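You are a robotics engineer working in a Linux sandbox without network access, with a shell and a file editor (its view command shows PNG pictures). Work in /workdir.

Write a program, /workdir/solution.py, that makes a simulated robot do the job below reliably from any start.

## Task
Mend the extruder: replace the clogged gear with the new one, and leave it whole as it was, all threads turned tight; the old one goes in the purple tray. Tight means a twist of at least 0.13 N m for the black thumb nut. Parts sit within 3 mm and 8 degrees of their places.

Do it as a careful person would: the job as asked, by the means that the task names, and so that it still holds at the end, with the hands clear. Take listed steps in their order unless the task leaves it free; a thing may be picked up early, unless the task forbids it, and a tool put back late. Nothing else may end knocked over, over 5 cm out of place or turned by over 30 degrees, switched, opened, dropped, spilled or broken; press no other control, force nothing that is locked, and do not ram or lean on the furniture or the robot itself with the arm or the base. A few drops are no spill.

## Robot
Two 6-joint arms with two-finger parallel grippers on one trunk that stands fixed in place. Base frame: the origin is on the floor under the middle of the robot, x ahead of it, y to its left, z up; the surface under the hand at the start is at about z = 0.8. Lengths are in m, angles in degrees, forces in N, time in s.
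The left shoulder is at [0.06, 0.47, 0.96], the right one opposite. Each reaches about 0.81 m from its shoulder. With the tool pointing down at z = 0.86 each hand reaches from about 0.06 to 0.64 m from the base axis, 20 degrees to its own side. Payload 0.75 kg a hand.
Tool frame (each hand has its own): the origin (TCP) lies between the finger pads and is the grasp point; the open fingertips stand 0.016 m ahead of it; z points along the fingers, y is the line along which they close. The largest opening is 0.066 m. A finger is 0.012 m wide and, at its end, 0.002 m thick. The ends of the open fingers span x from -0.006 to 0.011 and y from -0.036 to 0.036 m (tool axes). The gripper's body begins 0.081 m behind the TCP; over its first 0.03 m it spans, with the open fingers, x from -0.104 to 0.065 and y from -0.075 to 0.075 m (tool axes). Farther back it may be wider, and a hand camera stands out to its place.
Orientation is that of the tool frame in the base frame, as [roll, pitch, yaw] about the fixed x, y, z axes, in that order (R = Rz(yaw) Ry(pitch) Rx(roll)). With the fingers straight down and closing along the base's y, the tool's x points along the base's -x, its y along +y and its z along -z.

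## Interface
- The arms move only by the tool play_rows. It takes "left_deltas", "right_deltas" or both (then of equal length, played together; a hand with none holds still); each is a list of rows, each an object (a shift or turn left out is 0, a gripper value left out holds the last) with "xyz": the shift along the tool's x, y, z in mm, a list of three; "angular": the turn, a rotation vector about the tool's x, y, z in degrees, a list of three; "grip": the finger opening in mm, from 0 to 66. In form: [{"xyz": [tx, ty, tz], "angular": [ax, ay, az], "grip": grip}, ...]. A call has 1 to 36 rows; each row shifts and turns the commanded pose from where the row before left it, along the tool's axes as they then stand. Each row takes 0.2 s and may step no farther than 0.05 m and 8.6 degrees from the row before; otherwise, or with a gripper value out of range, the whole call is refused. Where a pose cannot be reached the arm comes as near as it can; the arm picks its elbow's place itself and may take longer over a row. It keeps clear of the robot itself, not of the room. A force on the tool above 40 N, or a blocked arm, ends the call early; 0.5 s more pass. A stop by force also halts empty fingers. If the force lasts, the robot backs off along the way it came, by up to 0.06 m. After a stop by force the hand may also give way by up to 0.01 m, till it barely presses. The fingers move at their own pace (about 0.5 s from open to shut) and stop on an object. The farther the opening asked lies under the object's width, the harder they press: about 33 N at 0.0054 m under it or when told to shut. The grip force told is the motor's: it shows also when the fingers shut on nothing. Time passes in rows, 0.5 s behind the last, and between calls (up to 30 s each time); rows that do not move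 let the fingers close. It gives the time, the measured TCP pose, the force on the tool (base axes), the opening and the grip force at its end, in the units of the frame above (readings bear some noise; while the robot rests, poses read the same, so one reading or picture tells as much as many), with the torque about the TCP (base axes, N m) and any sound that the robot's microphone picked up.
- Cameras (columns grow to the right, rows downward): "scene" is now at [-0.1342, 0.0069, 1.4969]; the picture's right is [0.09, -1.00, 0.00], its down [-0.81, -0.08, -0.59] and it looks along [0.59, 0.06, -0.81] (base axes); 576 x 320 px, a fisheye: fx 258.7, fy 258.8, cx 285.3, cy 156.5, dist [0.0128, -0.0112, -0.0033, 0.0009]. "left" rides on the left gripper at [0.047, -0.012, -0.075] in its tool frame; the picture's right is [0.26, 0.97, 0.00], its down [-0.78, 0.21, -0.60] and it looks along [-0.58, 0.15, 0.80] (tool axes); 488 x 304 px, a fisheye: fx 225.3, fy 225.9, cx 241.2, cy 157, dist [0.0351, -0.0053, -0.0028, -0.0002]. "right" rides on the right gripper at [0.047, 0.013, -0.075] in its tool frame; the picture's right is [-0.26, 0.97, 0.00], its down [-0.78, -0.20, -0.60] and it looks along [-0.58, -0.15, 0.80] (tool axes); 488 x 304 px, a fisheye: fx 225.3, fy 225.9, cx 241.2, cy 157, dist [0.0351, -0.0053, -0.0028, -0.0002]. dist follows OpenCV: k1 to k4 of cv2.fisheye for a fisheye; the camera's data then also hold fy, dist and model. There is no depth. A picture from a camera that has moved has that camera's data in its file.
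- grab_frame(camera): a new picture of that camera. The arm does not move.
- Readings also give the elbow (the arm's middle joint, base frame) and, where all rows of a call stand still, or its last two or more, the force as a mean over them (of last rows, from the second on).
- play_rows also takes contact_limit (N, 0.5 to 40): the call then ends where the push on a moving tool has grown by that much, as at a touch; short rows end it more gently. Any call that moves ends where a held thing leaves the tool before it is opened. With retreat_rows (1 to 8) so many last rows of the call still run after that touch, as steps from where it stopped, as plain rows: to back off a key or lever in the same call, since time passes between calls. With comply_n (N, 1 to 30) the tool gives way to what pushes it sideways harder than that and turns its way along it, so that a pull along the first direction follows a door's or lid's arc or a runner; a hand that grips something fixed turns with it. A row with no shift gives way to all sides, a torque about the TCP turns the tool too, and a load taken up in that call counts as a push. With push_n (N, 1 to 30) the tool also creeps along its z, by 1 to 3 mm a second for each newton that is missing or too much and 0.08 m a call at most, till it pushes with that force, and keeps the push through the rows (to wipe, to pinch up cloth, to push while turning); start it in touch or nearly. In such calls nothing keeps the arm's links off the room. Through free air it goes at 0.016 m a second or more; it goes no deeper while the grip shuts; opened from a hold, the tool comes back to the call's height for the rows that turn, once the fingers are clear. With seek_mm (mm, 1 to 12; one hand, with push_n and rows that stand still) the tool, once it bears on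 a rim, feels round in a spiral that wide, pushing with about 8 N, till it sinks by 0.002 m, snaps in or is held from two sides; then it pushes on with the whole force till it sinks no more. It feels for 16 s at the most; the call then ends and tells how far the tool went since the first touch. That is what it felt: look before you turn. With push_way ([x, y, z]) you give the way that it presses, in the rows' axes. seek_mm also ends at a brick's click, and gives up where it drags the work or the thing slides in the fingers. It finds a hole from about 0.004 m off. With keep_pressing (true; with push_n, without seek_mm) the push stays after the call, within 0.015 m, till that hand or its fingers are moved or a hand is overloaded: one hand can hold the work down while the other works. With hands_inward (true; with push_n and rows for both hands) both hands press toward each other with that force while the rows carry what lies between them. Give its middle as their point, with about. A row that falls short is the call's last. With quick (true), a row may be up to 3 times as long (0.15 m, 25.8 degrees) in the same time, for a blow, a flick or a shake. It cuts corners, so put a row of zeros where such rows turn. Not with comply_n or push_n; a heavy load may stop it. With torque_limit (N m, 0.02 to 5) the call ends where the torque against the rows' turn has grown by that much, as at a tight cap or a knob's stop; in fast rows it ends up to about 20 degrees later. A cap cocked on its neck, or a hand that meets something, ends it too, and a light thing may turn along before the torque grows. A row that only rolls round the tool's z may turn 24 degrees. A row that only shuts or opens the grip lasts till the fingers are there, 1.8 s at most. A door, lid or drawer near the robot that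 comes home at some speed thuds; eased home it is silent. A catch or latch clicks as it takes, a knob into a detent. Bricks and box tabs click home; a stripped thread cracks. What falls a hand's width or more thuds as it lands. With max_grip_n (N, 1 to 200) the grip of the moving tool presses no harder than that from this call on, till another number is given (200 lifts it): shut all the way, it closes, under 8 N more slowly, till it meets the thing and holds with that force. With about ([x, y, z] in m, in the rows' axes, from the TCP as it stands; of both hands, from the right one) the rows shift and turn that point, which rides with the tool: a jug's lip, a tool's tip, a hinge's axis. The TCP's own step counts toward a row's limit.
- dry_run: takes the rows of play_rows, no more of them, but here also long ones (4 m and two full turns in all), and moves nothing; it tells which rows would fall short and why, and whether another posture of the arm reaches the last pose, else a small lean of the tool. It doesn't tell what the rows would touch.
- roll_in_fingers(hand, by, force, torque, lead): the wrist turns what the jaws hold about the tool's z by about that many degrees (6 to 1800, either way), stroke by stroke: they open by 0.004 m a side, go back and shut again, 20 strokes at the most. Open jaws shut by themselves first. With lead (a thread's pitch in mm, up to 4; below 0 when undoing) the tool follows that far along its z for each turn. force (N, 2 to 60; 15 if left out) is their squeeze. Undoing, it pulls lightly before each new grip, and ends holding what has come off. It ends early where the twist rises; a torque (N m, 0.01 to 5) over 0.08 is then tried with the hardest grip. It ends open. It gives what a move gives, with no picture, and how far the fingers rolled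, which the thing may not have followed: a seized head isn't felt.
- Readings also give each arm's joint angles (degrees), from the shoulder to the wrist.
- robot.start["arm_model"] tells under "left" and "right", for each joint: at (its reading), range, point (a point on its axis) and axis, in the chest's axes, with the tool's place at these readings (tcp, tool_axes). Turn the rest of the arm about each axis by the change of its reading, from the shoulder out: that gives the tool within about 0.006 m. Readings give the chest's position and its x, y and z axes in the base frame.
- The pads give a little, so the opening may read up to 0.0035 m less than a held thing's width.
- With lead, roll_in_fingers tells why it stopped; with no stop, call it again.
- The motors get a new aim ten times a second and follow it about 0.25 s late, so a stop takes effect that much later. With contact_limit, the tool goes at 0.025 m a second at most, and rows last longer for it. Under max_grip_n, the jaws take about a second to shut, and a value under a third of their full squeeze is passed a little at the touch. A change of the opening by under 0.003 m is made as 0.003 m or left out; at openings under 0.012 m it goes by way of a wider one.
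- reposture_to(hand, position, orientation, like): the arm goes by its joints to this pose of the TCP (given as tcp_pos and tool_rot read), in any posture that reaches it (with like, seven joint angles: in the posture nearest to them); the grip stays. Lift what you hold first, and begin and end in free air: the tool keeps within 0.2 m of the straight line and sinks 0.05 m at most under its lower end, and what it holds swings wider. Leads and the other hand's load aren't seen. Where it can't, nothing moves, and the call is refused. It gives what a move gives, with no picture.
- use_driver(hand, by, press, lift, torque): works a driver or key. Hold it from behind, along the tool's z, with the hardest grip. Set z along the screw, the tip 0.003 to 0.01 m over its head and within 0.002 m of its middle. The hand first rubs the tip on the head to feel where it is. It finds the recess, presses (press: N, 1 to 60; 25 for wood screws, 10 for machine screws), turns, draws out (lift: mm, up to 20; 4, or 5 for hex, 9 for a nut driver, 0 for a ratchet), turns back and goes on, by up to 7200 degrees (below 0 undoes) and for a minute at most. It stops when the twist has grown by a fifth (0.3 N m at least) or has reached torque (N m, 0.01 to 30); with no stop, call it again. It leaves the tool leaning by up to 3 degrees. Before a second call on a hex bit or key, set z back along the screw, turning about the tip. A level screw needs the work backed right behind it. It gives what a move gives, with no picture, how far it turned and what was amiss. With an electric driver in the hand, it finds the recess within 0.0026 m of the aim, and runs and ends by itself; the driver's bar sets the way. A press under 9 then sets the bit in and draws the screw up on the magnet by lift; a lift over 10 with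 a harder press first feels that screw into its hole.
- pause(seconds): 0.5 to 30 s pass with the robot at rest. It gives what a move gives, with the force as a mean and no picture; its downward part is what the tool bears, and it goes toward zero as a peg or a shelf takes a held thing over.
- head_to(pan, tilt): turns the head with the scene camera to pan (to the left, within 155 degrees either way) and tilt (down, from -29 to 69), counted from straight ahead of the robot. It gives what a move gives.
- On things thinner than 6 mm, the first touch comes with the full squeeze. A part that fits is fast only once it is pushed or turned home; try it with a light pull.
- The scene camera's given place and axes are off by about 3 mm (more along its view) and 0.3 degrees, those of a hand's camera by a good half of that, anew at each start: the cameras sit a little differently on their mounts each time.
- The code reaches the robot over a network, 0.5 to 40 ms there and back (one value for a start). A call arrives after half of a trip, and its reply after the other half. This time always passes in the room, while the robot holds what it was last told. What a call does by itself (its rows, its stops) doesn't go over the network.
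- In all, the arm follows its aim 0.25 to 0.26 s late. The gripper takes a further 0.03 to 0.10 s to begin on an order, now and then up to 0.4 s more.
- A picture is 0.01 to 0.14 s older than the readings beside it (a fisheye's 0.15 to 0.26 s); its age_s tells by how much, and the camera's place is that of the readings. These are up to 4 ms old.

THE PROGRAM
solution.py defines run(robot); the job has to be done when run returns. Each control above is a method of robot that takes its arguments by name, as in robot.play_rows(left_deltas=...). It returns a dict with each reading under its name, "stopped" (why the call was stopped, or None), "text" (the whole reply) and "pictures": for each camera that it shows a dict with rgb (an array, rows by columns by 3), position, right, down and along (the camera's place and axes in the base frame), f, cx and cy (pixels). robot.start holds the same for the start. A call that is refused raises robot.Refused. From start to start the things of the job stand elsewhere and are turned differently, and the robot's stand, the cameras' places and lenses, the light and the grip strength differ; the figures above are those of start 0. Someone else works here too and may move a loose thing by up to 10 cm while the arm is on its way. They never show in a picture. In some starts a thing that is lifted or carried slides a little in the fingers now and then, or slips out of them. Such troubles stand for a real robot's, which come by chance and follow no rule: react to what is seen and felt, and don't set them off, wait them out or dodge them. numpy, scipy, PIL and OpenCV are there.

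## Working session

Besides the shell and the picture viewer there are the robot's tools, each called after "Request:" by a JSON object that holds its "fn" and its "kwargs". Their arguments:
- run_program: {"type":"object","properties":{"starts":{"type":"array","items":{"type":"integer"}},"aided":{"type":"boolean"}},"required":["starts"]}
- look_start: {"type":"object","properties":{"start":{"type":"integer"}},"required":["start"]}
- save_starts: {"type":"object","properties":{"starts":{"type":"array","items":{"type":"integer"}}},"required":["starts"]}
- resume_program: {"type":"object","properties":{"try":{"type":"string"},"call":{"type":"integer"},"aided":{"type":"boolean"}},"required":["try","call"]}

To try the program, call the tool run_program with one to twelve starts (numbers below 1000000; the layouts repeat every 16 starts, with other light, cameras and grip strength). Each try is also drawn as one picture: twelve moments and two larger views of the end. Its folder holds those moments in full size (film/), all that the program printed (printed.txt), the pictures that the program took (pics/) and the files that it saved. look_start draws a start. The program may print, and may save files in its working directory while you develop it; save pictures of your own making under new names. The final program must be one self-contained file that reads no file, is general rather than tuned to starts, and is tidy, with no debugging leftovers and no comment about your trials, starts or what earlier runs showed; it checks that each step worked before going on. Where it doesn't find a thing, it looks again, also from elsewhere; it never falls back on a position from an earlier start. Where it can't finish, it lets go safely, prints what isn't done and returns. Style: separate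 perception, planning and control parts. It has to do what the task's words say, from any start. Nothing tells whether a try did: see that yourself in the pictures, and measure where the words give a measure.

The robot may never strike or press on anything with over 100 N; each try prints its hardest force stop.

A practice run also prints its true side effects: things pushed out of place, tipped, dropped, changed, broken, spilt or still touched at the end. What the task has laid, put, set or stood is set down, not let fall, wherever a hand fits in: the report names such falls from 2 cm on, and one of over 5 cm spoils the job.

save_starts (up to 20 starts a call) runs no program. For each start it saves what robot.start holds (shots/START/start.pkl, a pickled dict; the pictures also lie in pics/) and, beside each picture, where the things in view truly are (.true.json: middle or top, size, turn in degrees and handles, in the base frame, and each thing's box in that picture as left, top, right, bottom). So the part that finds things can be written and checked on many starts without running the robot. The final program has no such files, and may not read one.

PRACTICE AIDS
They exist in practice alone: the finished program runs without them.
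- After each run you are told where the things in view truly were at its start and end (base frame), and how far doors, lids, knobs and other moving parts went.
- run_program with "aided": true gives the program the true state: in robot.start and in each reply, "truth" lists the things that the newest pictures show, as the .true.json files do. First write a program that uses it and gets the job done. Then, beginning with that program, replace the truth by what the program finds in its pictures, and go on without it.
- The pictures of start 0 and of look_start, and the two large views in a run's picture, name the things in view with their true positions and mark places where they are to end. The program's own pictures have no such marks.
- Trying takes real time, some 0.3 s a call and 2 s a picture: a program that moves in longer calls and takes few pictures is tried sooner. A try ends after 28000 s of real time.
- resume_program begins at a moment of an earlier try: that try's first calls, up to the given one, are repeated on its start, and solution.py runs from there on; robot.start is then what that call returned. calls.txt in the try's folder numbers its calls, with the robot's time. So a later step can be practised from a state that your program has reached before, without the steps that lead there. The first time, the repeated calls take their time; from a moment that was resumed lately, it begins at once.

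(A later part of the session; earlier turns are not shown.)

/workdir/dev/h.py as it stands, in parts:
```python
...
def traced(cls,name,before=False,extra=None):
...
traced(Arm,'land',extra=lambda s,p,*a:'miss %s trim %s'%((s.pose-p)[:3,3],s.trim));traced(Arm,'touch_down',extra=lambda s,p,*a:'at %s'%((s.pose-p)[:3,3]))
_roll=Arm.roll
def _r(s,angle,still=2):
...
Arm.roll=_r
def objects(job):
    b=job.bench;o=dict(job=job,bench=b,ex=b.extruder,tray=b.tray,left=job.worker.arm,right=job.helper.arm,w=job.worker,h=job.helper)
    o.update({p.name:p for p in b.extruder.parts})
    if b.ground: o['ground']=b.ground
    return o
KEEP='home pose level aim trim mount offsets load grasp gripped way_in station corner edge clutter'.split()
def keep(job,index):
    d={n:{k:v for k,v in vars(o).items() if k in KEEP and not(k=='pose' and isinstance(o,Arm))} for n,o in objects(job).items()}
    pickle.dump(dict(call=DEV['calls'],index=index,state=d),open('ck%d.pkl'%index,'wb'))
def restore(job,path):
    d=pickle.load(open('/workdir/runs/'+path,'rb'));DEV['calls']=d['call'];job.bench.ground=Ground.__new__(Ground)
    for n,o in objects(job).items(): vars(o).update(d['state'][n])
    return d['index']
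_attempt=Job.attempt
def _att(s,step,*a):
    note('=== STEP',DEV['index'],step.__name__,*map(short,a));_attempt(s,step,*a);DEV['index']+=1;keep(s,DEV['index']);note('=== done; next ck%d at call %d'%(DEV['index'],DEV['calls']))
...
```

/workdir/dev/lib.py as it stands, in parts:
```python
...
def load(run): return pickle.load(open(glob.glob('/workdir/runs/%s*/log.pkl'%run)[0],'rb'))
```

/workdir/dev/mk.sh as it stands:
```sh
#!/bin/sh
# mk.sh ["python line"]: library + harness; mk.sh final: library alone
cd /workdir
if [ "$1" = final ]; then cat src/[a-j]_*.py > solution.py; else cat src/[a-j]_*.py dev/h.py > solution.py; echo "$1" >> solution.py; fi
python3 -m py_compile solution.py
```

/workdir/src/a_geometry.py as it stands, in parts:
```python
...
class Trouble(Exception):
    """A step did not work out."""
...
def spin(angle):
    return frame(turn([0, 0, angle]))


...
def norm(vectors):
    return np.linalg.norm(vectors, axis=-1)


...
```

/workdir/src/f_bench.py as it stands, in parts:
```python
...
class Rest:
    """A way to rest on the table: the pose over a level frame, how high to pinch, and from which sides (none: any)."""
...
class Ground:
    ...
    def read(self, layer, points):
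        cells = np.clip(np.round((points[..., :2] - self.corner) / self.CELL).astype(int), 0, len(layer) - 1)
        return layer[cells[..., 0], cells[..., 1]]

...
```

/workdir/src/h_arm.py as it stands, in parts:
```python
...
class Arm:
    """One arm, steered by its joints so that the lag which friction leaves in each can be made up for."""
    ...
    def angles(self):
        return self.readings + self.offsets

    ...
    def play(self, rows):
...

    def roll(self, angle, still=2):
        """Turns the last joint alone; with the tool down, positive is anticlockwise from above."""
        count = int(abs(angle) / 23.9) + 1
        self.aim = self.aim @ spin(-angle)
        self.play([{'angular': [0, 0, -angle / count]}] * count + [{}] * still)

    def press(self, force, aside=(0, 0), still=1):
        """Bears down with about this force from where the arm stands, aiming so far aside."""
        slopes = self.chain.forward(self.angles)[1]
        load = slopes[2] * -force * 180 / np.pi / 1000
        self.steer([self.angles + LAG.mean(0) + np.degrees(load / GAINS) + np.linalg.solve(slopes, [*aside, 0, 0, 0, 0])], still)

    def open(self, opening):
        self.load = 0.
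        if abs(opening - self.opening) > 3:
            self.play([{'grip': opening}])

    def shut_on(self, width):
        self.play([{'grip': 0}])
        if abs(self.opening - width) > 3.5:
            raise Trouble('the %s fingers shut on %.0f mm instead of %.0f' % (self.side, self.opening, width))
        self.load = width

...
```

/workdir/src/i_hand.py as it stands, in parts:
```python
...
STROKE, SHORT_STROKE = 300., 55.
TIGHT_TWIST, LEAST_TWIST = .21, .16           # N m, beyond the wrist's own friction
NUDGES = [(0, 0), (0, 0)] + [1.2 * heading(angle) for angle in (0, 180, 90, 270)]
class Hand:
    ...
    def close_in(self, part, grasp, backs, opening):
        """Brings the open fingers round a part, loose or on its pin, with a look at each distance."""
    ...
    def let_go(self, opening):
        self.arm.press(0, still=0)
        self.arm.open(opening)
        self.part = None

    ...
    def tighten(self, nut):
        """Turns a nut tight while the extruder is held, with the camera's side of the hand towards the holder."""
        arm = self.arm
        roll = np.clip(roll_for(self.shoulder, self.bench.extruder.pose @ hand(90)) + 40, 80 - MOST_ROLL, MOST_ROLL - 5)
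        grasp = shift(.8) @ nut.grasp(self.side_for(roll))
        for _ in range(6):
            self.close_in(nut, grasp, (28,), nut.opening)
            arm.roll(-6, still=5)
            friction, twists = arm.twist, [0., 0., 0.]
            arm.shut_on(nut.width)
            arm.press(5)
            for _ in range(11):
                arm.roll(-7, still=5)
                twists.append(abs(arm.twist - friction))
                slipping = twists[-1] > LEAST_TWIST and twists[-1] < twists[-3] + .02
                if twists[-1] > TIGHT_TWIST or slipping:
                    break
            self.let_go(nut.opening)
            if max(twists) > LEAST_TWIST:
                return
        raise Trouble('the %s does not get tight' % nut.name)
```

View /workdir/dev/a.png

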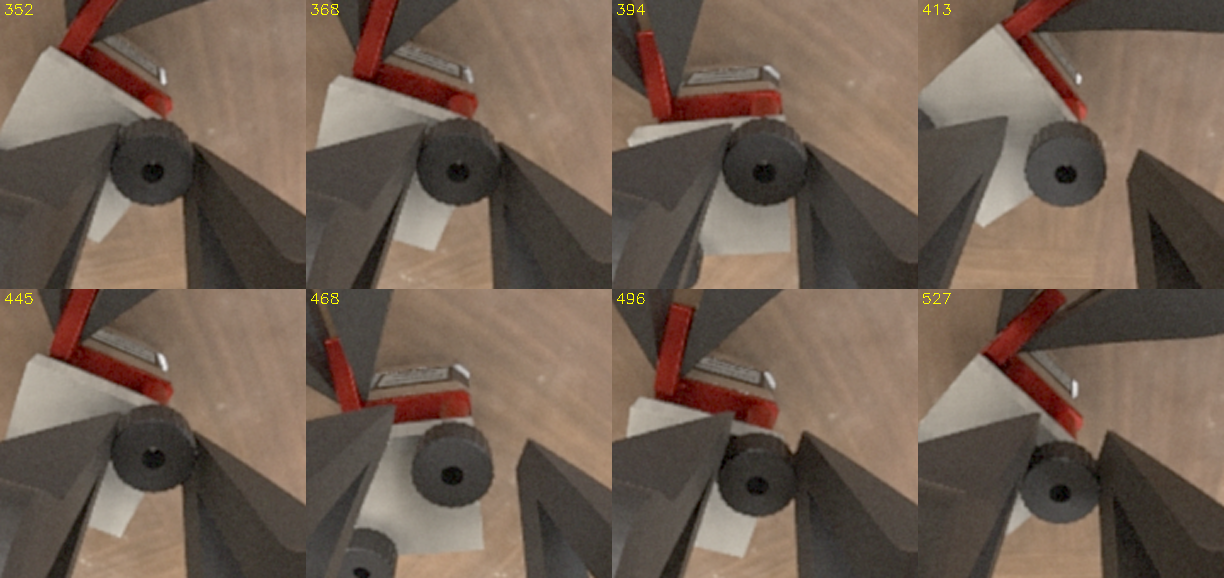

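```bash
cd /workdir; python3 - <<'E'
import re
def sub(f,a,b):
    s=open('src/'+f).read();assert s.count(a)==1,(f,a,s.count(a));open('src/'+f,'w').write(s.replace(a,b))
sub('h_arm.py','''    def roll(self, angle, still=2):
        """Turns the last joint alone; with the tool down, positive is anticlockwise from above."""
        count = int(abs(angle) / 23.9) + 1
        self.aim = self.aim @ spin(-angle)
        self.play([{'angular': [0, 0, -angle / count]}] * count + [{}] * still)
''','''    def roll(self, angle, still=2, step=23.9):
        """Turns the last joint alone; with the tool down, positive is anticlockwise from above."""
        count = int(abs(angle) / step) + 1
        self.aim = self.aim @ spin(-angle)
        self.play([{'angular': [0, 0, -angle / count]}] * count + [{}] * still)

    def wring(self):
        """Turns a little clockwise, slowly, and gives the twist before it eases off."""
        self.roll(-5, still=0, step=1.1)
        return self.twist
''')
s=open('src/i_hand.py').read();i=s.index('        for _ in range(6):\n            self.close_in(nut, grasp, (28,)');j=s.index("        raise Trouble('the %s does not get tight'")
s=s[:i]+'''        for _ in range(6):
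            self.close_in(nut, grasp, (28,), nut.opening)
            friction, twists, best = np.median([arm.wring() for _ in range(3)]), [0.], 0.
            arm.shut_on(nut.width)
            arm.press(5)
            while best < AIMED_TWIST and len(twists) <= 12:
                twists.append(arm.wring() - friction)
                best = max(best, np.mean(twists[-2:]))
            self.let_go(nut.opening)
            if best > LEAST_TWIST:
                print('The %s took %.2f N m.' % (nut.name, best))
                return
'''+s[j:]
s=s.replace("TIGHT_TWIST, LEAST_TWIST = .21, .16 ","AIMED_TWIST, LEAST_TWIST = .24, .19 ")
open('src/i_hand.py','w').write(s)
h=open('dev/h.py').read()
i=h.index('_roll=Arm.roll');j=h.index('def objects')
h=h[:i]+"traced(Arm,'wring',extra=lambda s:'j6 %.1f op %.1f'%(s.angles[5],s.opening))\n"+h[j:]
h=h.replace("KEEP='home pose","KEEP='rest calibrated home pose")
h=h.replace("""    for n,o in objects(job).items(): vars(o).update(d['state'][n])
""","""    for n,o in objects(job).items():
        vars(o).update(d['state'][n])
        if 'rest' in d['state'][n]: o.rest=next(r for r in getattr(o,'rests',[Rest('upright')]) if r.name==o.rest)
""").replace("d={n:{k:v for k,v","d={n:{k:v.name if k=='rest' else v for k,v")
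open('dev/h.py','w').write(h)
E
python3 - <<'E'
exec(open('/workdir/dev/lib.py').read())
import json
for s in range(16):
    T=json.load(open(glob.glob('/workdir/shots/%d/pics/*scene.true.json'%s)[0]));T=T if isinstance(T,list) else T['things']
    print(s,[(t['name'][:6],np.round(np.array(t['centre'][:2])*1000).astype(int).tolist(),int(norm(np.array(t['centre'][:2])*1000-(60,470)))) for t in T if t['name'] in('new gear','purple tray')])
E
```

```text
0 [('new ge', [485, 76], 579), ('purple', [463, -47], 655)]
1 [('new ge', [417, -56], 635), ('purple', [311, -54], 581)]
2 [('new ge', [463, 88], 555), ('purple', [439, -46], 640)]
3 [('new ge', [351, -25], 574), ('purple', [370, -150], 693)]
4 [('new ge', [372, 121], 468), ('purple', [346, -115], 651)]
5 [('new ge', [281, 102], 429), ('purple', [370, -150], 693)]
6 [('purple', [392, 113], 487)]
7 [('new ge', [233, -148], 641), ('purple', [343, -149], 680)]
8 [('new ge', [301, 172], 383), ('purple', [410, 98], 510)]
9 [('new ge', [355, 153], 433), ('purple', [470, -50], 662)]
10 [('new ge', [335, 161], 413), ('purple', [350, 42], 516)]
11 [('new ge', [240, 204], 321), ('purple', [370, -100], 648)]
12 [('new ge', [319, 287], 317), ('purple', [370, -100], 648)]
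13 [('new ge', [330, 88], 467), ('purple', [420, -100], 674)]
14 [('new ge', [415, 78], 528), ('purple', [415, -56], 634)]
15 [('new ge', [473, 287], 451), ('purple', [420, -50], 632)]
```

```bash
cd /workdir; sh dev/mk.sh
```

```text
(no output)
```

Request:
{"fn": "run_program", "kwargs": {"starts": [32,33,34,36,37,38,40,42,44,45,46,47], "aided": true}}

```text
start 32: the program ran to its end; ended at 956 s after 733 calls; force stops 0; side effects: none; picture: runs/033_start32/film.png
truly, at the start (base frame, m): extruder motor middle [0.426, 0.131, 0.839], turned -174.0 degrees; new gear middle [0.485, 0.076, 0.81], turned 22.0 degrees; extruder cover middle [0.427, 0.122, 0.869], turned -174.0 degrees; black thumb nut middle [0.441, 0.139, 0.88], turned -174.0 degrees; black thumb nut middle [0.413, 0.105, 0.88], turned -174.0 degrees; worn tray top [0.463, -0.047, 0.804], turned -92.0 degrees; purple tray middle [0.463, -0.047, 0.811], turned -92.0 degrees; grey printed cover middle [0.625, 0.16, 0.815], turned -90.0 degrees; sanding block middle [0.64, 0.0, 0.815], turned -75.0 degrees
truly, at the end (base frame, m): extruder motor middle [0.424, 0.133, 0.839], turned -172.0 degrees; extruder cover middle [0.425, 0.125, 0.869], turned -172.0 degrees; black thumb nut middle [0.438, 0.142, 0.88], turned 138.0 degrees; black thumb nut middle [0.412, 0.107, 0.88], turned 46.0 degrees; worn tray top [0.464, -0.048, 0.804], turned -92.0 degrees
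truly, parts that move: brass insert of the blue mount slides from 0 (shut) to 10 (open) mm: 0 at the start, 0 to 0 on the way, 0 at the end; scrap mill drawer slides from 0 (shut) to 85 (open) mm: 0 at the start, 0 to 0 on the way, 0 at the end; scrap mill crank turns from 0 (shut) to 360 (open) degrees: 0 at the start, 0 to 0 on the way, 0 at the end; brass insert of the orange mount slides from 0 (shut) to 10 (open) mm: 0 at the start, 0 to 0 on the way, 0 at the end; kitchen scale tare button slides from 0 (shut) to 2 (open) mm: -0 at the start, -0 to -0 on the way, -0 at the end
Trouble: the tray is not where it was
[264] step 5
The first nut took 0.26 N m.
The second nut took 0.25 N m.
t=956 pics 138

start 33: the program ran to its end; ended at 930 s after 723 calls; force stops 0; side effects: none; picture: runs/033_start33/film.png
truly, at the start (base frame, m): extruder motor middle [0.365, 0.079, 0.839], turned -131.0 degrees; new gear middle [0.417, -0.056, 0.81], turned -73.0 degrees; extruder cover middle [0.372, 0.073, 0.869], turned -131.0 degrees; black thumb nut middle [0.37, 0.095, 0.88], turned -131.0 degrees; black thumb nut middle [0.373, 0.051, 0.88], turned -131.0 degrees; worn tray top [0.311, -0.054, 0.804], turned 77.0 degrees; purple tray middle [0.311, -0.054, 0.811], turned 77.0 degrees; grey printed cover middle [0.525, 0.11, 0.815], turned -90.0 degrees; purple misprint middle [0.56, 0.25, 0.818], turned -90.0 degrees; green misprint middle [0.58, 0.195, 0.817], turned -90.0 degrees; sanding block middle [0.54, -0.05, 0.815], turned -75.0 degrees; hex key middle [0.62, 0.09, 0.802], turned -85.0 degrees
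truly, at the end (base frame, m): extruder motor middle [0.363, 0.082, 0.839], turned -130.0 degrees; new gear middle [0.369, 0.076, 0.854], turned -97.0 degrees; extruder cover middle [0.369, 0.076, 0.869], turned -130.0 degrees; black thumb nut middle [0.368, 0.098, 0.88], turned 160.0 degrees; black thumb nut middle [0.372, 0.054, 0.88], turned 112.0 degrees; clogged gear middle [0.312, -0.038, 0.814], turned -109.0 degrees; worn tray top [0.311, -0.054, 0.804], turned 77.0 degrees; kitchen scale tare button middle [0.564, -0.285, 0.819], slid to -0.0 (shut 0.0, open 0.002); purple misprint middle [0.56, 0.25, 0.818], turned -90.0 degrees; blue pla filament spool middle [0.605, -0.49, 0.831], turned -70.0 degrees; scrap mill crank middle [0.68, 0.413, 0.935], turned to 0.0 degrees (shut 0.0, open 360.0); green misprint middle [0.58, 0.195, 0.817], turned -90.0 degrees; scrap mill drawer middle [0.669, 0.44, 0.841], slid to 0.0 (shut 0.0, open 0.085); purple tray middle [0.311, -0.054, 0.811], turned 77.0 degrees
truly, parts that move: scrap mill crank turns from 0 (shut) to 360 (open) degrees: 0 at the start, 0 to 0 on the way, 0 at the end; scrap mill drawer slides from 0 (shut) to 85 (open) mm: 0 at the start, 0 to 0 on the way, 0 at the end; kitchen scale tare button slides from 0 (shut) to 2 (open) mm: -0 at the start, -0 to -0 on the way, -0 at the end; brass insert of the blue mount slides from 0 (shut) to 10 (open) mm: 0 at the start, 0 to 0 on the way, 0 at the end; brass insert of the orange mount slides from 0 (shut) to 10 (open) mm: 0 at the start, 0 to 0 on the way, 0 at the end
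Trouble: the left arm was stopped: stopped in row 13 (left hand): the held thing left the tool; the commanded pose is now the measured one
[117] step 2
The first nut took 0.27 N m.
The second nut took 0.26 N m.
t=930 pics 136

start 34: the program ran to its end; ended at 924 s after 714 calls; force stops 0; side effects: none; picture: runs/033_start34/film.png
truly, at the start (base frame, m): extruder motor middle [0.399, 0.083, 0.839], turned -40.0 degrees; new gear middle [0.463, 0.088, 0.81], turned 174.0 degrees; extruder cover middle [0.405, 0.089, 0.869], turned -40.0 degrees; black thumb nut middle [0.383, 0.087, 0.88], turned -40.0 degrees; black thumb nut middle [0.427, 0.091, 0.88], turned -40.0 degrees; worn tray top [0.439, -0.046, 0.804], turned -50.0 degrees; purple tray middle [0.439, -0.046, 0.811], turned -50.0 degrees; sanding block middle [0.64, 0.0, 0.815], turned -75.0 degrees; grey printed cover middle [0.625, 0.16, 0.815], turned -90.0 degrees; purple misprint middle [0.66, 0.3, 0.818], turned -90.0 degrees; green misprint middle [0.68, 0.245, 0.817], turned -90.0 degrees
truly, at the end (base frame, m): extruder motor middle [0.402, 0.091, 0.839], turned -38.0 degrees; new gear middle [0.408, 0.099, 0.854], turned -63.0 degrees; extruder cover middle [0.407, 0.098, 0.869], turned -38.0 degrees; black thumb nut middle [0.385, 0.096, 0.88], turned -129.0 degrees; black thumb nut middle [0.429, 0.101, 0.88], turned -179.0 degrees; clogged gear middle [0.44, -0.041, 0.814], turned -105.0 degrees; worn tray top [0.44, -0.047, 0.804], turned -50.0 degrees
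truly, parts that move: brass insert of the blue mount slides from 0 (shut) to 10 (open) mm: 0 at the start, 0 to 0 on the way, 0 at the end; kitchen scale tare button slides from 0 (shut) to 2 (open) mm: -0 at the start, -0 to -0 on the way, -0 at the end; brass insert of the orange mount slides from 0 (shut) to 10 (open) mm: 0 at the start, 0 to 0 on the way, 0 at the end; scrap mill drawer slides from 0 (shut) to 85 (open) mm: 0 at the start, 0 to 0 on the way, 0 at the end; scrap mill crank turns from 0 (shut) to 360 (open) degrees: 0 at the start, 0 to 0 on the way, 0 at the end
Trouble: the new gear is not where it was
[274] step 6
The first nut took 0.25 N m.
The second nut took 0.26 N m.
t=924 pics 132

start 36: the program ran to its end; ended at 949 s after 751 calls; force stops 0; side effects: none; picture: runs/033_start36/film.png
truly, at the start (base frame, m): extruder motor middle [0.399, 0.047, 0.839], turned -133.0 degrees; new gear middle [0.372, 0.121, 0.81], turned 173.0 degrees; extruder cover middle [0.406, 0.041, 0.869], turned -133.0 degrees; black thumb nut middle [0.405, 0.063, 0.88], turned -133.0 degrees; black thumb nut middle [0.407, 0.019, 0.88], turned -133.0 degrees; worn tray top [0.346, -0.115, 0.804], turned -91.0 degrees; purple tray middle [0.346, -0.115, 0.811], turned -91.0 degrees; purple misprint middle [0.56, 0.2, 0.818], turned -90.0 degrees; grey printed cover middle [0.525, 0.06, 0.815], turned -90.0 degrees; green misprint middle [0.58, 0.145, 0.817], turned -90.0 degrees; sanding block middle [0.54, -0.1, 0.815], turned -75.0 degrees; scrap mill crank middle [0.68, 0.363, 0.935], turned to 0.0 degrees (shut 0.0, open 360.0); hex key middle [0.62, 0.04, 0.802], turned -85.0 degrees; kitchen scale tare button middle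 [0.564, -0.335, 0.819], slid to -0.0 (shut 0.0, open 0.002); scrap mill drawer middle [0.669, 0.39, 0.841], slid to 0.0 (shut 0.0, open 0.085); blue printed mount middle [0.71, 0.12, 0.81], turned -90.0 degrees
truly, at the end (base frame, m): extruder motor middle [0.403, 0.054, 0.839], turned -132.0 degrees; extruder cover middle [0.41, 0.048, 0.869], turned -132.0 degrees; black thumb nut middle [0.409, 0.07, 0.88], turned -147.0 degrees; clogged gear middle [0.347, -0.1, 0.814], turned -109.0 degrees; worn tray top [0.346, -0.115, 0.804], turned -91.0 degrees; kitchen scale tare button middle [0.564, -0.335, 0.819], slid to -0.0 (shut 0.0, open 0.002); purple tray middle [0.346, -0.115, 0.811], turned -91.0 degrees; scrap mill crank middle [0.68, 0.363, 0.935], turned to 0.0 degrees (shut 0.0, open 360.0); blue pla filament spool middle [0.605, -0.54, 0.831], turned -70.0 degrees; purple misprint middle [0.56, 0.2, 0.818], turned -90.0 degrees; scrap mill drawer middle [0.669, 0.39, 0.841], slid to 0.0 (shut 0.0, open 0.085); kitchen scale middle [0.65, -0.28, 0.809], turned -90.0 degrees
truly, parts that move: scrap mill crank turns from 0 (shut) to 360 (open) degrees: 0 at the start, 0 to 0 on the way, 0 at the end; kitchen scale tare button slides from 0 (shut) to 2 (open) mm: -0 at the start, -0 to -0 on the way, -0 at the end; scrap mill drawer slides from 0 (shut) to 85 (open) mm: 0 at the start, 0 to 0 on the way, 0 at the end; brass insert of the orange mount slides from 0 (shut) to 10 (open) mm: 0 at the start, 0 to 0 on the way, 0 at the end; brass insert of the blue mount slides from 0 (shut) to 10 (open) mm: 0 at the start, 0 to 0 on the way, 0 at the end; press heater switch turns from 0 (shut) to 50 (open) degrees: -0 at the start, -0 to -0 on the way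, -0 at the end
Trouble: the first nut is not where it was
[352] step 8
Trouble: the second nut missed its stud
[499] step 9
The first nut took 0.26 N m.
The second nut took 0.28 N m.
t=949 pics 137

start 37: the program ran to its end; ended at 874 s after 678 calls; force stops 0; side effects: none; picture: runs/033_start37/film.png
truly, at the start (base frame, m): extruder motor middle [0.428, -0.025, 0.839], turned -88.0 degrees; new gear middle [0.281, 0.102, 0.81], turned -8.0 degrees; extruder cover middle [0.437, -0.025, 0.869], turned -88.0 degrees; worn tray top [0.37, -0.15, 0.804], turned -87.0 degrees; purple tray middle [0.37, -0.15, 0.811], turned -87.0 degrees; grey printed cover middle [0.525, 0.16, 0.815], turned -90.0 degrees; sanding block middle [0.54, 0.0, 0.815], turned -75.0 degrees; kitchen scale tare button middle [0.564, -0.235, 0.819], slid to -0.0 (shut 0.0, open 0.002); green misprint middle [0.58, 0.245, 0.817], turned -90.0 degrees; purple misprint middle [0.56, 0.3, 0.818], turned -90.0 degrees; hex key middle [0.62, 0.14, 0.802], turned -85.0 degrees; kitchen scale middle [0.65, -0.18, 0.809], turned -90.0 degrees; brass insert of the orange mount middle [0.69, 0.13, 0.824], slid to 0.0 (shut 0.0, open 0.01); orange printed mount middle [0.69, 0.13, 0.81], turned -90.0 degrees
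truly, at the end (base frame, m): extruder motor middle [0.433, -0.022, 0.839], turned -81.0 degrees; extruder cover middle [0.441, -0.021, 0.869], turned -81.0 degrees; black thumb nut middle [0.424, -0.008, 0.88], turned -177.0 degrees; black thumb nut middle [0.459, -0.034, 0.88], turned 142.0 degrees; clogged gear middle [0.372, -0.143, 0.814], turned -109.0 degrees; worn tray top [0.37, -0.15, 0.804], turned -87.0 degrees; purple tray middle [0.37, -0.15, 0.811], turned -87.0 degrees; blue pla filament spool middle [0.605, -0.44, 0.831], turned -70.0 degrees; purple misprint middle [0.56, 0.3, 0.818], turned -90.0 degrees; scrap mill crank middle [0.68, 0.463, 0.935], turned to 0.0 degrees (shut 0.0, open 360.0); green misprint middle [0.58, 0.245, 0.817], turned -90.0 degrees; grey printed cover middle [0.525, 0.16, 0.815], turned -90.0 degrees
truly, parts that move: kitchen scale tare button slides from 0 (shut) to 2 (open) mm: -0 at the start, -0 to -0 on the way, -0 at the end; brass insert of the orange mount slides from 0 (shut) to 10 (open) mm: 0 at the start, 0 to 0 on the way, 0 at the end; scrap mill crank turns from 0 (shut) to 360 (open) degrees: 0 at the start, 0 to 0 on the way, 0 at the end; scrap mill drawer slides from 0 (shut) to 85 (open) mm: 0 at the start, 0 to 0 on the way, 0 at the end; brass insert of the blue mount slides from 0 (shut) to 10 (open) mm: 0 at the start, 0 to 0 on the way, 0 at the end
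The first nut took 0.25 N m.
The second nut took 0.26 N m.
t=874 pics 124

start 38: the program ran to its end; ended at 645 s after 479 calls; force stops 1, the hardest at 57 N; side effects: none; picture: runs/033_start38/film.png
truly, at the start (base frame, m): extruder motor middle [0.343, 0.238, 0.839], turned -79.0 degrees; new gear middle [0.446, 0.246, 0.81], turned -143.0 degrees; extruder cover middle [0.352, 0.24, 0.869], turned -79.0 degrees; black thumb nut middle [0.333, 0.252, 0.88], turned -79.0 degrees; black thumb nut middle [0.37, 0.228, 0.88], turned -79.0 degrees; worn tray top [0.392, 0.113, 0.804], turned 120.0 degrees; purple tray middle [0.392, 0.113, 0.811], turned 120.0 degrees; sanding block middle [0.54, 0.05, 0.815], turned -75.0 degrees; grey printed cover middle [0.525, 0.21, 0.815], turned -90.0 degrees; purple misprint middle [0.56, 0.35, 0.818], turned -90.0 degrees; green misprint middle [0.58, 0.295, 0.817], turned -90.0 degrees; hex key middle [0.62, 0.19, 0.802], turned -85.0 degrees; kitchen scale middle [0.65, -0.13, 0.809], turned -90.0 degrees
truly, at the end (base frame, m): extruder motor middle [0.277, 0.332, 0.839], turned 34.0 degrees; extruder cover middle [0.272, 0.339, 0.869], turned 34.0 degrees; black thumb nut middle [0.372, 0.293, 0.806], turned 13.0 degrees; clogged gear middle [0.395, 0.113, 0.814], turned -90.0 degrees; worn tray top [0.393, 0.112, 0.804], turned 120.0 degrees; purple misprint middle [0.56, 0.35, 0.818], turned -90.0 degrees; grey printed cover middle [0.525, 0.21, 0.815], turned -90.0 degrees; blue pla filament spool middle [0.605, -0.39, 0.831], turned -70.0 degrees; green misprint middle [0.58, 0.295, 0.817], turned -90.0 degrees; purple tray middle [0.393, 0.112, 0.811], turned 120.0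 degrees; scrap mill crank middle [0.68, 0.513, 0.935], turned to 0.0 degrees (shut 0.0, open 360.0); orange petg filament spool middle [0.605, -0.615, 0.831], turned -120.0 degrees; scrap mill drawer middle [0.669, 0.54, 0.841], slid to 0.0 (shut 0.0, open 0.085)
truly, parts that move: scrap mill crank turns from 0 (shut) to 360 (open) degrees: 0 at the start, 0 to 0 on the way, 0 at the end; brass insert of the orange mount slides from 0 (shut) to 10 (open) mm: 0 at the start, 0 to 0 on the way, 0 at the end; scrap mill drawer slides from 0 (shut) to 85 (open) mm: 0 at the start, 0 to 0 on the way, 0 at the end; brass insert of the blue mount slides from 0 (shut) to 10 (open) mm: 0 at the start, 0 to 0 on the way, 0 at the end; press heater switch turns from 0 (shut) to 50 (open) degrees: -0 at the start, -0 to -0 on the way, -0 at the end; kitchen scale tare button slides from 0 (shut) to 2 (open) mm: -0 at the start, -0 to -0 on the way, -0 at the end
Trouble: the extruder is not where it was
[459] step 9
Trouble: the left arm was stopped: stopped in row 14 (left hand): the force on the tool passed its limit at 57 N (the readings are from after the stop); the commanded pose is now the measured one
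[471] step 9
Trouble: the extruder is not where it was
[474] step 9
Trouble: the left arm was stopped: stopped in row 5 (left hand): the held thing left the tool; the commanded pose is now the measured one
Not done: screw the second nut on, tighten the nuts, put the extruder back.
t=645 pics 90

start 40: the program ran to its end; ended at 867 s after 669 calls; force stops 0; side effects: none; picture: runs/033_start40/film.png
truly, at the start (base frame, m): extruder motor middle [0.291, 0.049, 0.839], turned -62.0 degrees; new gear middle [0.301, 0.172, 0.81], turned -140.0 degrees; extruder cover middle [0.298, 0.053, 0.869], turned -62.0 degrees; black thumb nut middle [0.277, 0.06, 0.88], turned -62.0 degrees; black thumb nut middle [0.319, 0.047, 0.88], turned -62.0 degrees; worn tray top [0.41, 0.098, 0.804], turned 87.0 degrees; purple tray middle [0.41, 0.098, 0.811], turned 87.0 degrees; kitchen scale tare button middle [0.564, -0.135, 0.819], slid to -0.0 (shut 0.0, open 0.002); sanding block middle [0.54, 0.1, 0.815], turned -75.0 degrees; grey printed cover middle [0.525, 0.26, 0.815], turned -90.0 degrees; kitchen scale middle [0.65, -0.08, 0.809], turned -90.0 degrees; blue pla filament spool middle [0.605, -0.34, 0.831], turned -70.0 degrees; green misprint middle [0.58, 0.345, 0.817], turned -90.0 degrees; hex key middle [0.62, 0.24, 0.802], turned -85.0 degrees; purple misprint middle [0.56, 0.4, 0.818], turned -90.0 degrees
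truly, at the end (base frame, m): extruder motor middle [0.29, 0.05, 0.839], turned -58.0 degrees; new gear middle [0.297, 0.055, 0.854], turned -180.0 degrees; extruder cover middle [0.297, 0.055, 0.869], turned -59.0 degrees; black thumb nut middle [0.276, 0.06, 0.88], turned -142.0 degrees; black thumb nut middle [0.319, 0.05, 0.88], turned 154.0 degrees; clogged gear middle [0.412, 0.097, 0.814], turned -89.0 degrees; worn tray top [0.41, 0.098, 0.804], turned 87.0 degrees; purple misprint middle [0.56, 0.4, 0.818], turned -90.0 degrees; grey printed cover middle [0.525, 0.26, 0.815], turned -90.0 degrees; green misprint middle [0.58, 0.345, 0.817], turned -90.0 degrees; blue pla filament spool middle [0.605, -0.34, 0.831], turned -70.0 degrees; orange petg filament spool middle [0.605, -0.565, 0.831], turned -120.0 degrees; purple tray middle [0.41, 0.098, 0.811], turned 87.0 degrees; scrap mill crank middle [0.68, 0.563, 0.935], turned to 0.0 degrees (shut 0.0, open 360.0); hex key middle [0.62, 0.24, 0.802], turned -85.0 degrees
truly, parts that move: kitchen scale tare button slides from 0 (shut) to 2 (open) mm: -0 at the start, -0 to -0 on the way, -0 at the end; scrap mill crank turns from 0 (shut) to 360 (open) degrees: 0 at the start, 0 to 0 on the way, 0 at the end; brass insert of the orange mount slides from 0 (shut) to 10 (open) mm: 0 at the start, 0 to 0 on the way, 0 at the end
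The first nut took 0.28 N m.
The second nut took 0.27 N m.
t=867 pics 121

start 42: the program ran to its end; ended at 312 s after 235 calls; force stops 5, the hardest at 52 N; side effects: extruder cover is still touched; picture: runs/033_start42/film.png
truly, at the start (base frame, m): extruder motor middle [0.419, 0.255, 0.839], turned -143.0 degrees; new gear middle [0.335, 0.161, 0.81], turned 82.0 degrees; extruder cover middle [0.424, 0.248, 0.869], turned -143.0 degrees; black thumb nut middle [0.427, 0.27, 0.88], turned -143.0 degrees; black thumb nut middle [0.421, 0.226, 0.88], turned -143.0 degrees; worn tray top [0.35, 0.042, 0.804], turned 123.0 degrees; blue pla filament spool middle [0.605, -0.44, 0.831], turned -70.0 degrees; orange petg filament spool middle [0.605, -0.665, 0.831], turned -120.0 degrees; grey printed cover middle [0.525, 0.16, 0.815], turned -90.0 degrees; purple misprint middle [0.56, 0.3, 0.818], turned -90.0 degrees; purple tray middle [0.35, 0.042, 0.811], turned 123.0 degrees; kitchen scale middle [0.65, -0.18, 0.809], turned -90.0 degrees
truly, at the end (base frame, m): extruder motor middle [0.409, 0.253, 0.839], turned -120.0 degrees; new gear middle [0.335, 0.161, 0.81], turned 82.0 degrees; extruder cover middle [0.506, 0.417, 0.83], turned -94.0 degrees; black thumb nut middle [0.294, 0.25, 0.806], turned -2.0 degrees; black thumb nut middle [0.435, 0.366, 0.806], turned 20.0 degrees; worn tray top [0.35, 0.042, 0.804], turned 123.0 degrees; purple misprint middle [0.56, 0.3, 0.818], turned -90.0 degrees; scrap mill drawer middle [0.669, 0.49, 0.841], slid to 0.0 (shut 0.0, open 0.085); green misprint middle [0.58, 0.245, 0.817], turned -90.0 degrees; scrap mill crank middle [0.68, 0.463, 0.935], turned to 0.0 degrees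 (shut 0.0, open 360.0); grey printed cover middle [0.525, 0.16, 0.815], turned -90.0 degrees; brass insert of the blue mount middle [0.71, 0.22, 0.824], slid to 0.0 (shut 0.0, open 0.01); blue printed mount middle [0.71, 0.22, 0.81], turned -90.0 degrees; hex key middle [0.62, 0.14, 0.802], turned -85.0 degrees; brass insert of the orange mount middle [0.69, 0.13, 0.824], slid to 0.0 (shut 0.0, open 0.01); orange printed mount middle [0.69, 0.13, 0.81], turned -90.0 degrees
truly, parts that move: scrap mill crank turns from 0 (shut) to 360 (open) degrees: 0 at the start, 0 to 0 on the way, 0 at the end; scrap mill drawer slides from 0 (shut) to 85 (open) mm: 0 at the start, 0 to 0 on the way, 0 at the end; kitchen scale tare button slides from 0 (shut) to 2 (open) mm: -0 at the start, -0 to -0 on the way, -0 at the end; brass insert of the orange mount slides from 0 (shut) to 10 (open) mm: 0 at the start, 0 to 0 on the way, 0 at the end; brass insert of the blue mount slides from 0 (shut) to 10 (open) mm: 0 at the start, 0 to 0 on the way, 0 at the end
Trouble: the left arm was stopped: stopped in row 15 (left hand): the force on the tool passed its limit at 52 N (the readings are from after the stop); the commanded pose is now the measured one
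[229] step 4
Trouble: the left arm was stopped: stopped in row 2 (left hand): the force on the tool passed its limit at 43 N (the readings are from after the stop); the commanded pose is now the measured one
[230] step 4
Trouble: the left arm was stopped: stopped in row 1 (left hand): the force on the tool passed its limit at 42 N (the readings are from after the stop); the commanded pose is now the measured one
[231] step 4
Trouble: the left arm was stopped: stopped in row 1 (left hand): the force on the tool passed its limit at 40 N (the readings are from after the stop); the commanded pose is now the measured one
Not done: take the cover off, put the old gear in the tray, fit the new gear, fit the cover, screw the first nut on, screw the second nut on, tighten the nuts, put the extruder back.
Trouble: the left arm was stopped: stopped in row 1 (left hand): the force on the tool passed its limit at 48 N (the readings are from after the stop); the commanded pose is now the measured one
t=312 pics 37

start 44: the program ran to its end; ended at 874 s after 662 calls; force stops 0; side effects: none; picture: runs/033_start44/film.png
truly, at the start (base frame, m): extruder motor middle [0.353, 0.055, 0.839], turned -85.0 degrees; new gear middle [0.319, 0.287, 0.81], turned 169.0 degrees; extruder cover middle [0.362, 0.056, 0.869], turned -85.0 degrees; black thumb nut middle [0.345, 0.07, 0.88], turned -85.0 degrees; black thumb nut middle [0.379, 0.042, 0.88], turned -85.0 degrees; worn tray top [0.37, -0.1, 0.804], turned -87.0 degrees; purple tray middle [0.37, -0.1, 0.811], turned -87.0 degrees; sanding block middle [0.54, 0.05, 0.815], turned -75.0 degrees; grey printed cover middle [0.525, 0.21, 0.815], turned -90.0 degrees; kitchen scale tare button middle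 [0.564, -0.185, 0.819], slid to -0.0 (shut 0.0, open 0.002); green misprint middle [0.58, 0.295, 0.817], turned -90.0 degrees; purple misprint middle [0.56, 0.35, 0.818], turned -90.0 degrees; hex key middle [0.62, 0.19, 0.802], turned -85.0 degrees; kitchen scale middle [0.65, -0.13, 0.809], turned -90.0 degrees
truly, at the end (base frame, m): extruder motor middle [0.355, 0.056, 0.839], turned -78.0 degrees; new gear middle [0.363, 0.058, 0.854], turned 137.0 degrees; extruder cover middle [0.363, 0.057, 0.869], turned -78.0 degrees; black thumb nut middle [0.345, 0.07, 0.88], turned 176.0 degrees; black thumb nut middle [0.382, 0.046, 0.88], turned 142.0 degrees; clogged gear middle [0.369, -0.084, 0.814], turned -106.0 degrees; worn tray top [0.37, -0.1, 0.804], turned -87.0 degrees; purple misprint middle [0.56, 0.35, 0.818], turned -90.0 degrees; blue pla filament spool middle [0.605, -0.39, 0.831], turned -70.0 degrees; grey printed cover middle [0.525, 0.21, 0.815], turned -90.0 degrees; green misprint middle [0.58, 0.295, 0.817], turned -90.0 degrees; purple tray middle [0.37, -0.1, 0.811], turned -87.0 degrees; kitchen scale tare button middle [0.564, -0.185, 0.819], slid to -0.0 (shut 0.0, open 0.002); scrap mill crank middle [0.68, 0.513, 0.935], turned to 0.0 degrees (shut 0.0, open 360.0); orange petg filament spool middle [0.605, -0.615, 0.831], turned -120.0 degrees
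truly, parts that move: kitchen scale tare button slides from 0 (shut) to 2 (open) mm: -0 at the start, -0 to -0 on the way, -0 at the end; scrap mill crank turns from 0 (shut) to 360 (open) degrees: 0 at the start, 0 to 0 on the way, 0 at the end; brass insert of the orange mount slides from 0 (shut) to 10 (open) mm: 0 at the start, 0 to 0 on the way, 0 at the end; brass insert of the blue mount slides from 0 (shut) to 10 (open) mm: 0 at the start, 0 to 0 on the way, 0 at the end; scrap mill drawer slides from 0 (shut) to 85 (open) mm: 0 at the start, 0 to 0 on the way, 0 at the end
Trouble: the left arm was stopped: stopped in row 11 (left hand): the held thing left the tool; the commanded pose is now the measured one
[212] step 3
The first nut took 0.26 N m.
The second nut took 0.28 N m.
t=874 pics 121

start 45: the program ran to its end; ended at 1006 s after 773 calls; force stops 0; side effects: none; picture: runs/033_start45/film.png
truly, at the start (base frame, m): extruder motor middle [0.422, 0.109, 0.839], turned -103.0 degrees; new gear middle [0.33, 0.088, 0.81], turned -146.0 degrees; extruder cover middle [0.43, 0.107, 0.869], turned -103.0 degrees; black thumb nut middle [0.418, 0.126, 0.88], turned -103.0 degrees; worn tray top [0.42, -0.1, 0.804], turned -87.0 degrees; purple tray middle [0.42, -0.1, 0.811], turned -87.0 degrees; grey printed cover middle [0.575, 0.21, 0.815], turned -90.0 degrees; purple misprint middle [0.61, 0.35, 0.818], turned -90.0 degrees; green misprint middle [0.63, 0.295, 0.817], turned -90.0 degrees; sanding block middle [0.59, 0.05, 0.815], turned -75.0 degrees; hex key middle [0.67, 0.19, 0.802], turned -85.0 degrees
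truly, at the end (base frame, m): extruder motor middle [0.418, 0.112, 0.839], turned -102.0 degrees; extruder cover middle [0.426, 0.11, 0.869], turned -102.0 degrees; black thumb nut middle [0.415, 0.128, 0.88], turned 148.0 degrees; black thumb nut middle [0.439, 0.092, 0.88], turned -138.0 degrees; worn tray top [0.42, -0.099, 0.804], turned -87.0 degrees; purple misprint middle [0.61, 0.35, 0.818], turned -90.0 degrees; grey printed cover middle [0.575, 0.21, 0.815], turned -90.0 degrees; purple tray middle [0.42, -0.099, 0.811], turned -87.0 degrees; blue pla filament spool middle [0.655, -0.39, 0.831], turned -70.0 degrees; green misprint middle [0.63, 0.295, 0.817], turned -90.0 degrees
truly, parts that move: kitchen scale tare button slides from 0 (shut) to 2 (open) mm: -0 at the start, -0 to -0 on the way, -0 at the end; brass insert of the blue mount slides from 0 (shut) to 10 (open) mm: 0 at the start, 0 to 0 on the way, 0 at the end; brass insert of the orange mount slides from 0 (shut) to 10 (open) mm: 0 at the start, 0 to 0 on the way, 0 at the end; scrap mill crank turns from 0 (shut) to 360 (open) degrees: 0 at the start, 0 to 0 on the way, 0 at the end; scrap mill drawer slides from 0 (shut) to 85 (open) mm: 0 at the start, 0 to 0 on the way, 0 at the end
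Trouble: the extruder is not where it was
[288] step 3
The first nut took 0.25 N m.
The second nut took 0.29 N m.
t=1006 pics 142

start 46: the program ran to its end; ended at 933 s after 703 calls; force stops 0; side effects: none; picture: runs/033_start46/film.png
truly, at the start (base frame, m): extruder motor middle [0.26, 0.073, 0.839], turned -94.0 degrees; new gear middle [0.415, 0.078, 0.81], turned -111.0 degrees; extruder cover middle [0.268, 0.072, 0.869], turned -94.0 degrees; black thumb nut middle [0.254, 0.089, 0.88], turned -94.0 degrees; black thumb nut middle [0.283, 0.056, 0.88], turned -94.0 degrees; worn tray top [0.415, -0.056, 0.804], turned -11.0 degrees; purple tray middle [0.415, -0.056, 0.811], turned -11.0 degrees; sanding block middle [0.54, 0.0, 0.815], turned -75.0 degrees; kitchen scale tare button middle [0.564, -0.235, 0.819], slid to -0.0 (shut 0.0, open 0.002); grey printed cover middle [0.525, 0.16, 0.815], turned -90.0 degrees; green misprint middle [0.58, 0.245, 0.817], turned -90.0 degrees; purple misprint middle [0.56, 0.3, 0.818], turned -90.0 degrees; kitchen scale middle [0.65, -0.18, 0.809], turned -90.0 degrees; hex key middle [0.62, 0.14, 0.802], turned -85.0 degrees
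truly, at the end (base frame, m): extruder motor middle [0.26, 0.073, 0.839], turned -92.0 degrees; new gear middle [0.269, 0.072, 0.854], turned -144.0 degrees; extruder cover middle [0.269, 0.072, 0.869], turned -93.0 degrees; black thumb nut middle [0.254, 0.088, 0.88], turned -136.0 degrees; black thumb nut middle [0.284, 0.056, 0.88], turned 108.0 degrees; clogged gear middle [0.409, -0.053, 0.814], turned -100.0 degrees; worn tray top [0.415, -0.056, 0.804], turned -11.0 degrees; blue pla filament spool middle [0.605, -0.44, 0.831], turned -70.0 degrees; purple misprint middle [0.56, 0.3, 0.818], turned -90.0 degrees; scrap mill crank middle [0.68, 0.463, 0.935], turned to 0.0 degrees (shut 0.0, open 360.0); green misprint middle [0.58, 0.245, 0.817], turned -90.0 degrees; grey printed cover middle [0.525, 0.16, 0.815], turned -90.0 degrees; purple tray middle [0.415, -0.056, 0.811], turned -11.0 degrees; scrap mill drawer middle [0.669, 0.49, 0.841], slid to 0.0 (shut 0.0, open 0.085)
truly, parts that move: kitchen scale tare button slides from 0 (shut) to 2 (open) mm: -0 at the start, -0 to -0 on the way, -0 at the end; scrap mill crank turns from 0 (shut) to 360 (open) degrees: 0 at the start, 0 to 0 on the way, 0 at the end; scrap mill drawer slides from 0 (shut) to 85 (open) mm: 0 at the start, 0 to 0 on the way, 0 at the end; brass insert of the orange mount slides from 0 (shut) to 10 (open) mm: 0 at the start, 0 to 0 on the way, 0 at the end; brass insert of the blue mount slides from 0 (shut) to 10 (open) mm: 0 at the start, 0 to 0 on the way, 0 at the end
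The first nut took 0.27 N m.
The second nut took 0.29 N m.
t=933 pics 127

start 47: the program ran to its end; ended at 915 s after 727 calls; force stops 0; side effects: none; picture: runs/033_start47/film.png
truly, at the start (base frame, m): extruder motor middle [0.425, 0.069, 0.839], turned -103.0 degrees; new gear middle [0.473, 0.287, 0.81], turned 96.0 degrees; extruder cover middle [0.433, 0.067, 0.869], turned -103.0 degrees; black thumb nut middle [0.422, 0.085, 0.88], turned -103.0 degrees; worn tray top [0.42, -0.05, 0.804], turned -87.0 degrees; purple tray middle [0.42, -0.05, 0.811], turned -87.0 degrees; grey printed cover middle [0.575, 0.26, 0.815], turned -90.0 degrees; sanding block middle [0.59, 0.1, 0.815], turned -75.0 degrees; green misprint middle [0.63, 0.345, 0.817], turned -90.0 degrees; purple misprint middle [0.61, 0.4, 0.818], turned -90.0 degrees; hex key middle [0.67, 0.24, 0.802], turned -85.0 degrees
truly, at the end (base frame, m): extruder motor middle [0.427, 0.071, 0.839], turned -104.0 degrees; extruder cover middle [0.435, 0.069, 0.869], turned -104.0 degrees; black thumb nut middle [0.424, 0.088, 0.88], turned -174.0 degrees; black thumb nut middle [0.447, 0.05, 0.88], turned 119.0 degrees; worn tray top [0.42, -0.051, 0.804], turned -87.0 degrees; grey printed cover middle [0.575, 0.26, 0.815], turned -90.0 degrees; purple misprint middle [0.61, 0.4, 0.818], turned -90.0 degrees; green misprint middle [0.63, 0.345, 0.817], turned -90.0 degrees; blue pla filament spool middle [0.655, -0.34, 0.831], turned -70.0 degrees
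truly, parts that move: kitchen scale tare button slides from 0 (shut) to 2 (open) mm: -0 at the start, -0 to -0 on the way, -0 at the end; brass insert of the orange mount slides from 0 (shut) to 10 (open) mm: 0 at the start, 0 to 0 on the way, 0 at the end; brass insert of the blue mount slides from 0 (shut) to 10 (open) mm: 0 at the start, 0 to 0 on the way, 0 at the end; scrap mill crank turns from 0 (shut) to 360 (open) degrees: 0 at the start, 0 to 0 on the way, 0 at the end; scrap mill drawer slides from 0 (shut) to 85 (open) mm: 0 at the start, 0 to 0 on the way, 0 at the end
Trouble: the new gear is not where it was
[288] step 6
The first nut took 0.27 N m.
The second nut took 0.25 N m.
t=915 pics 136
```

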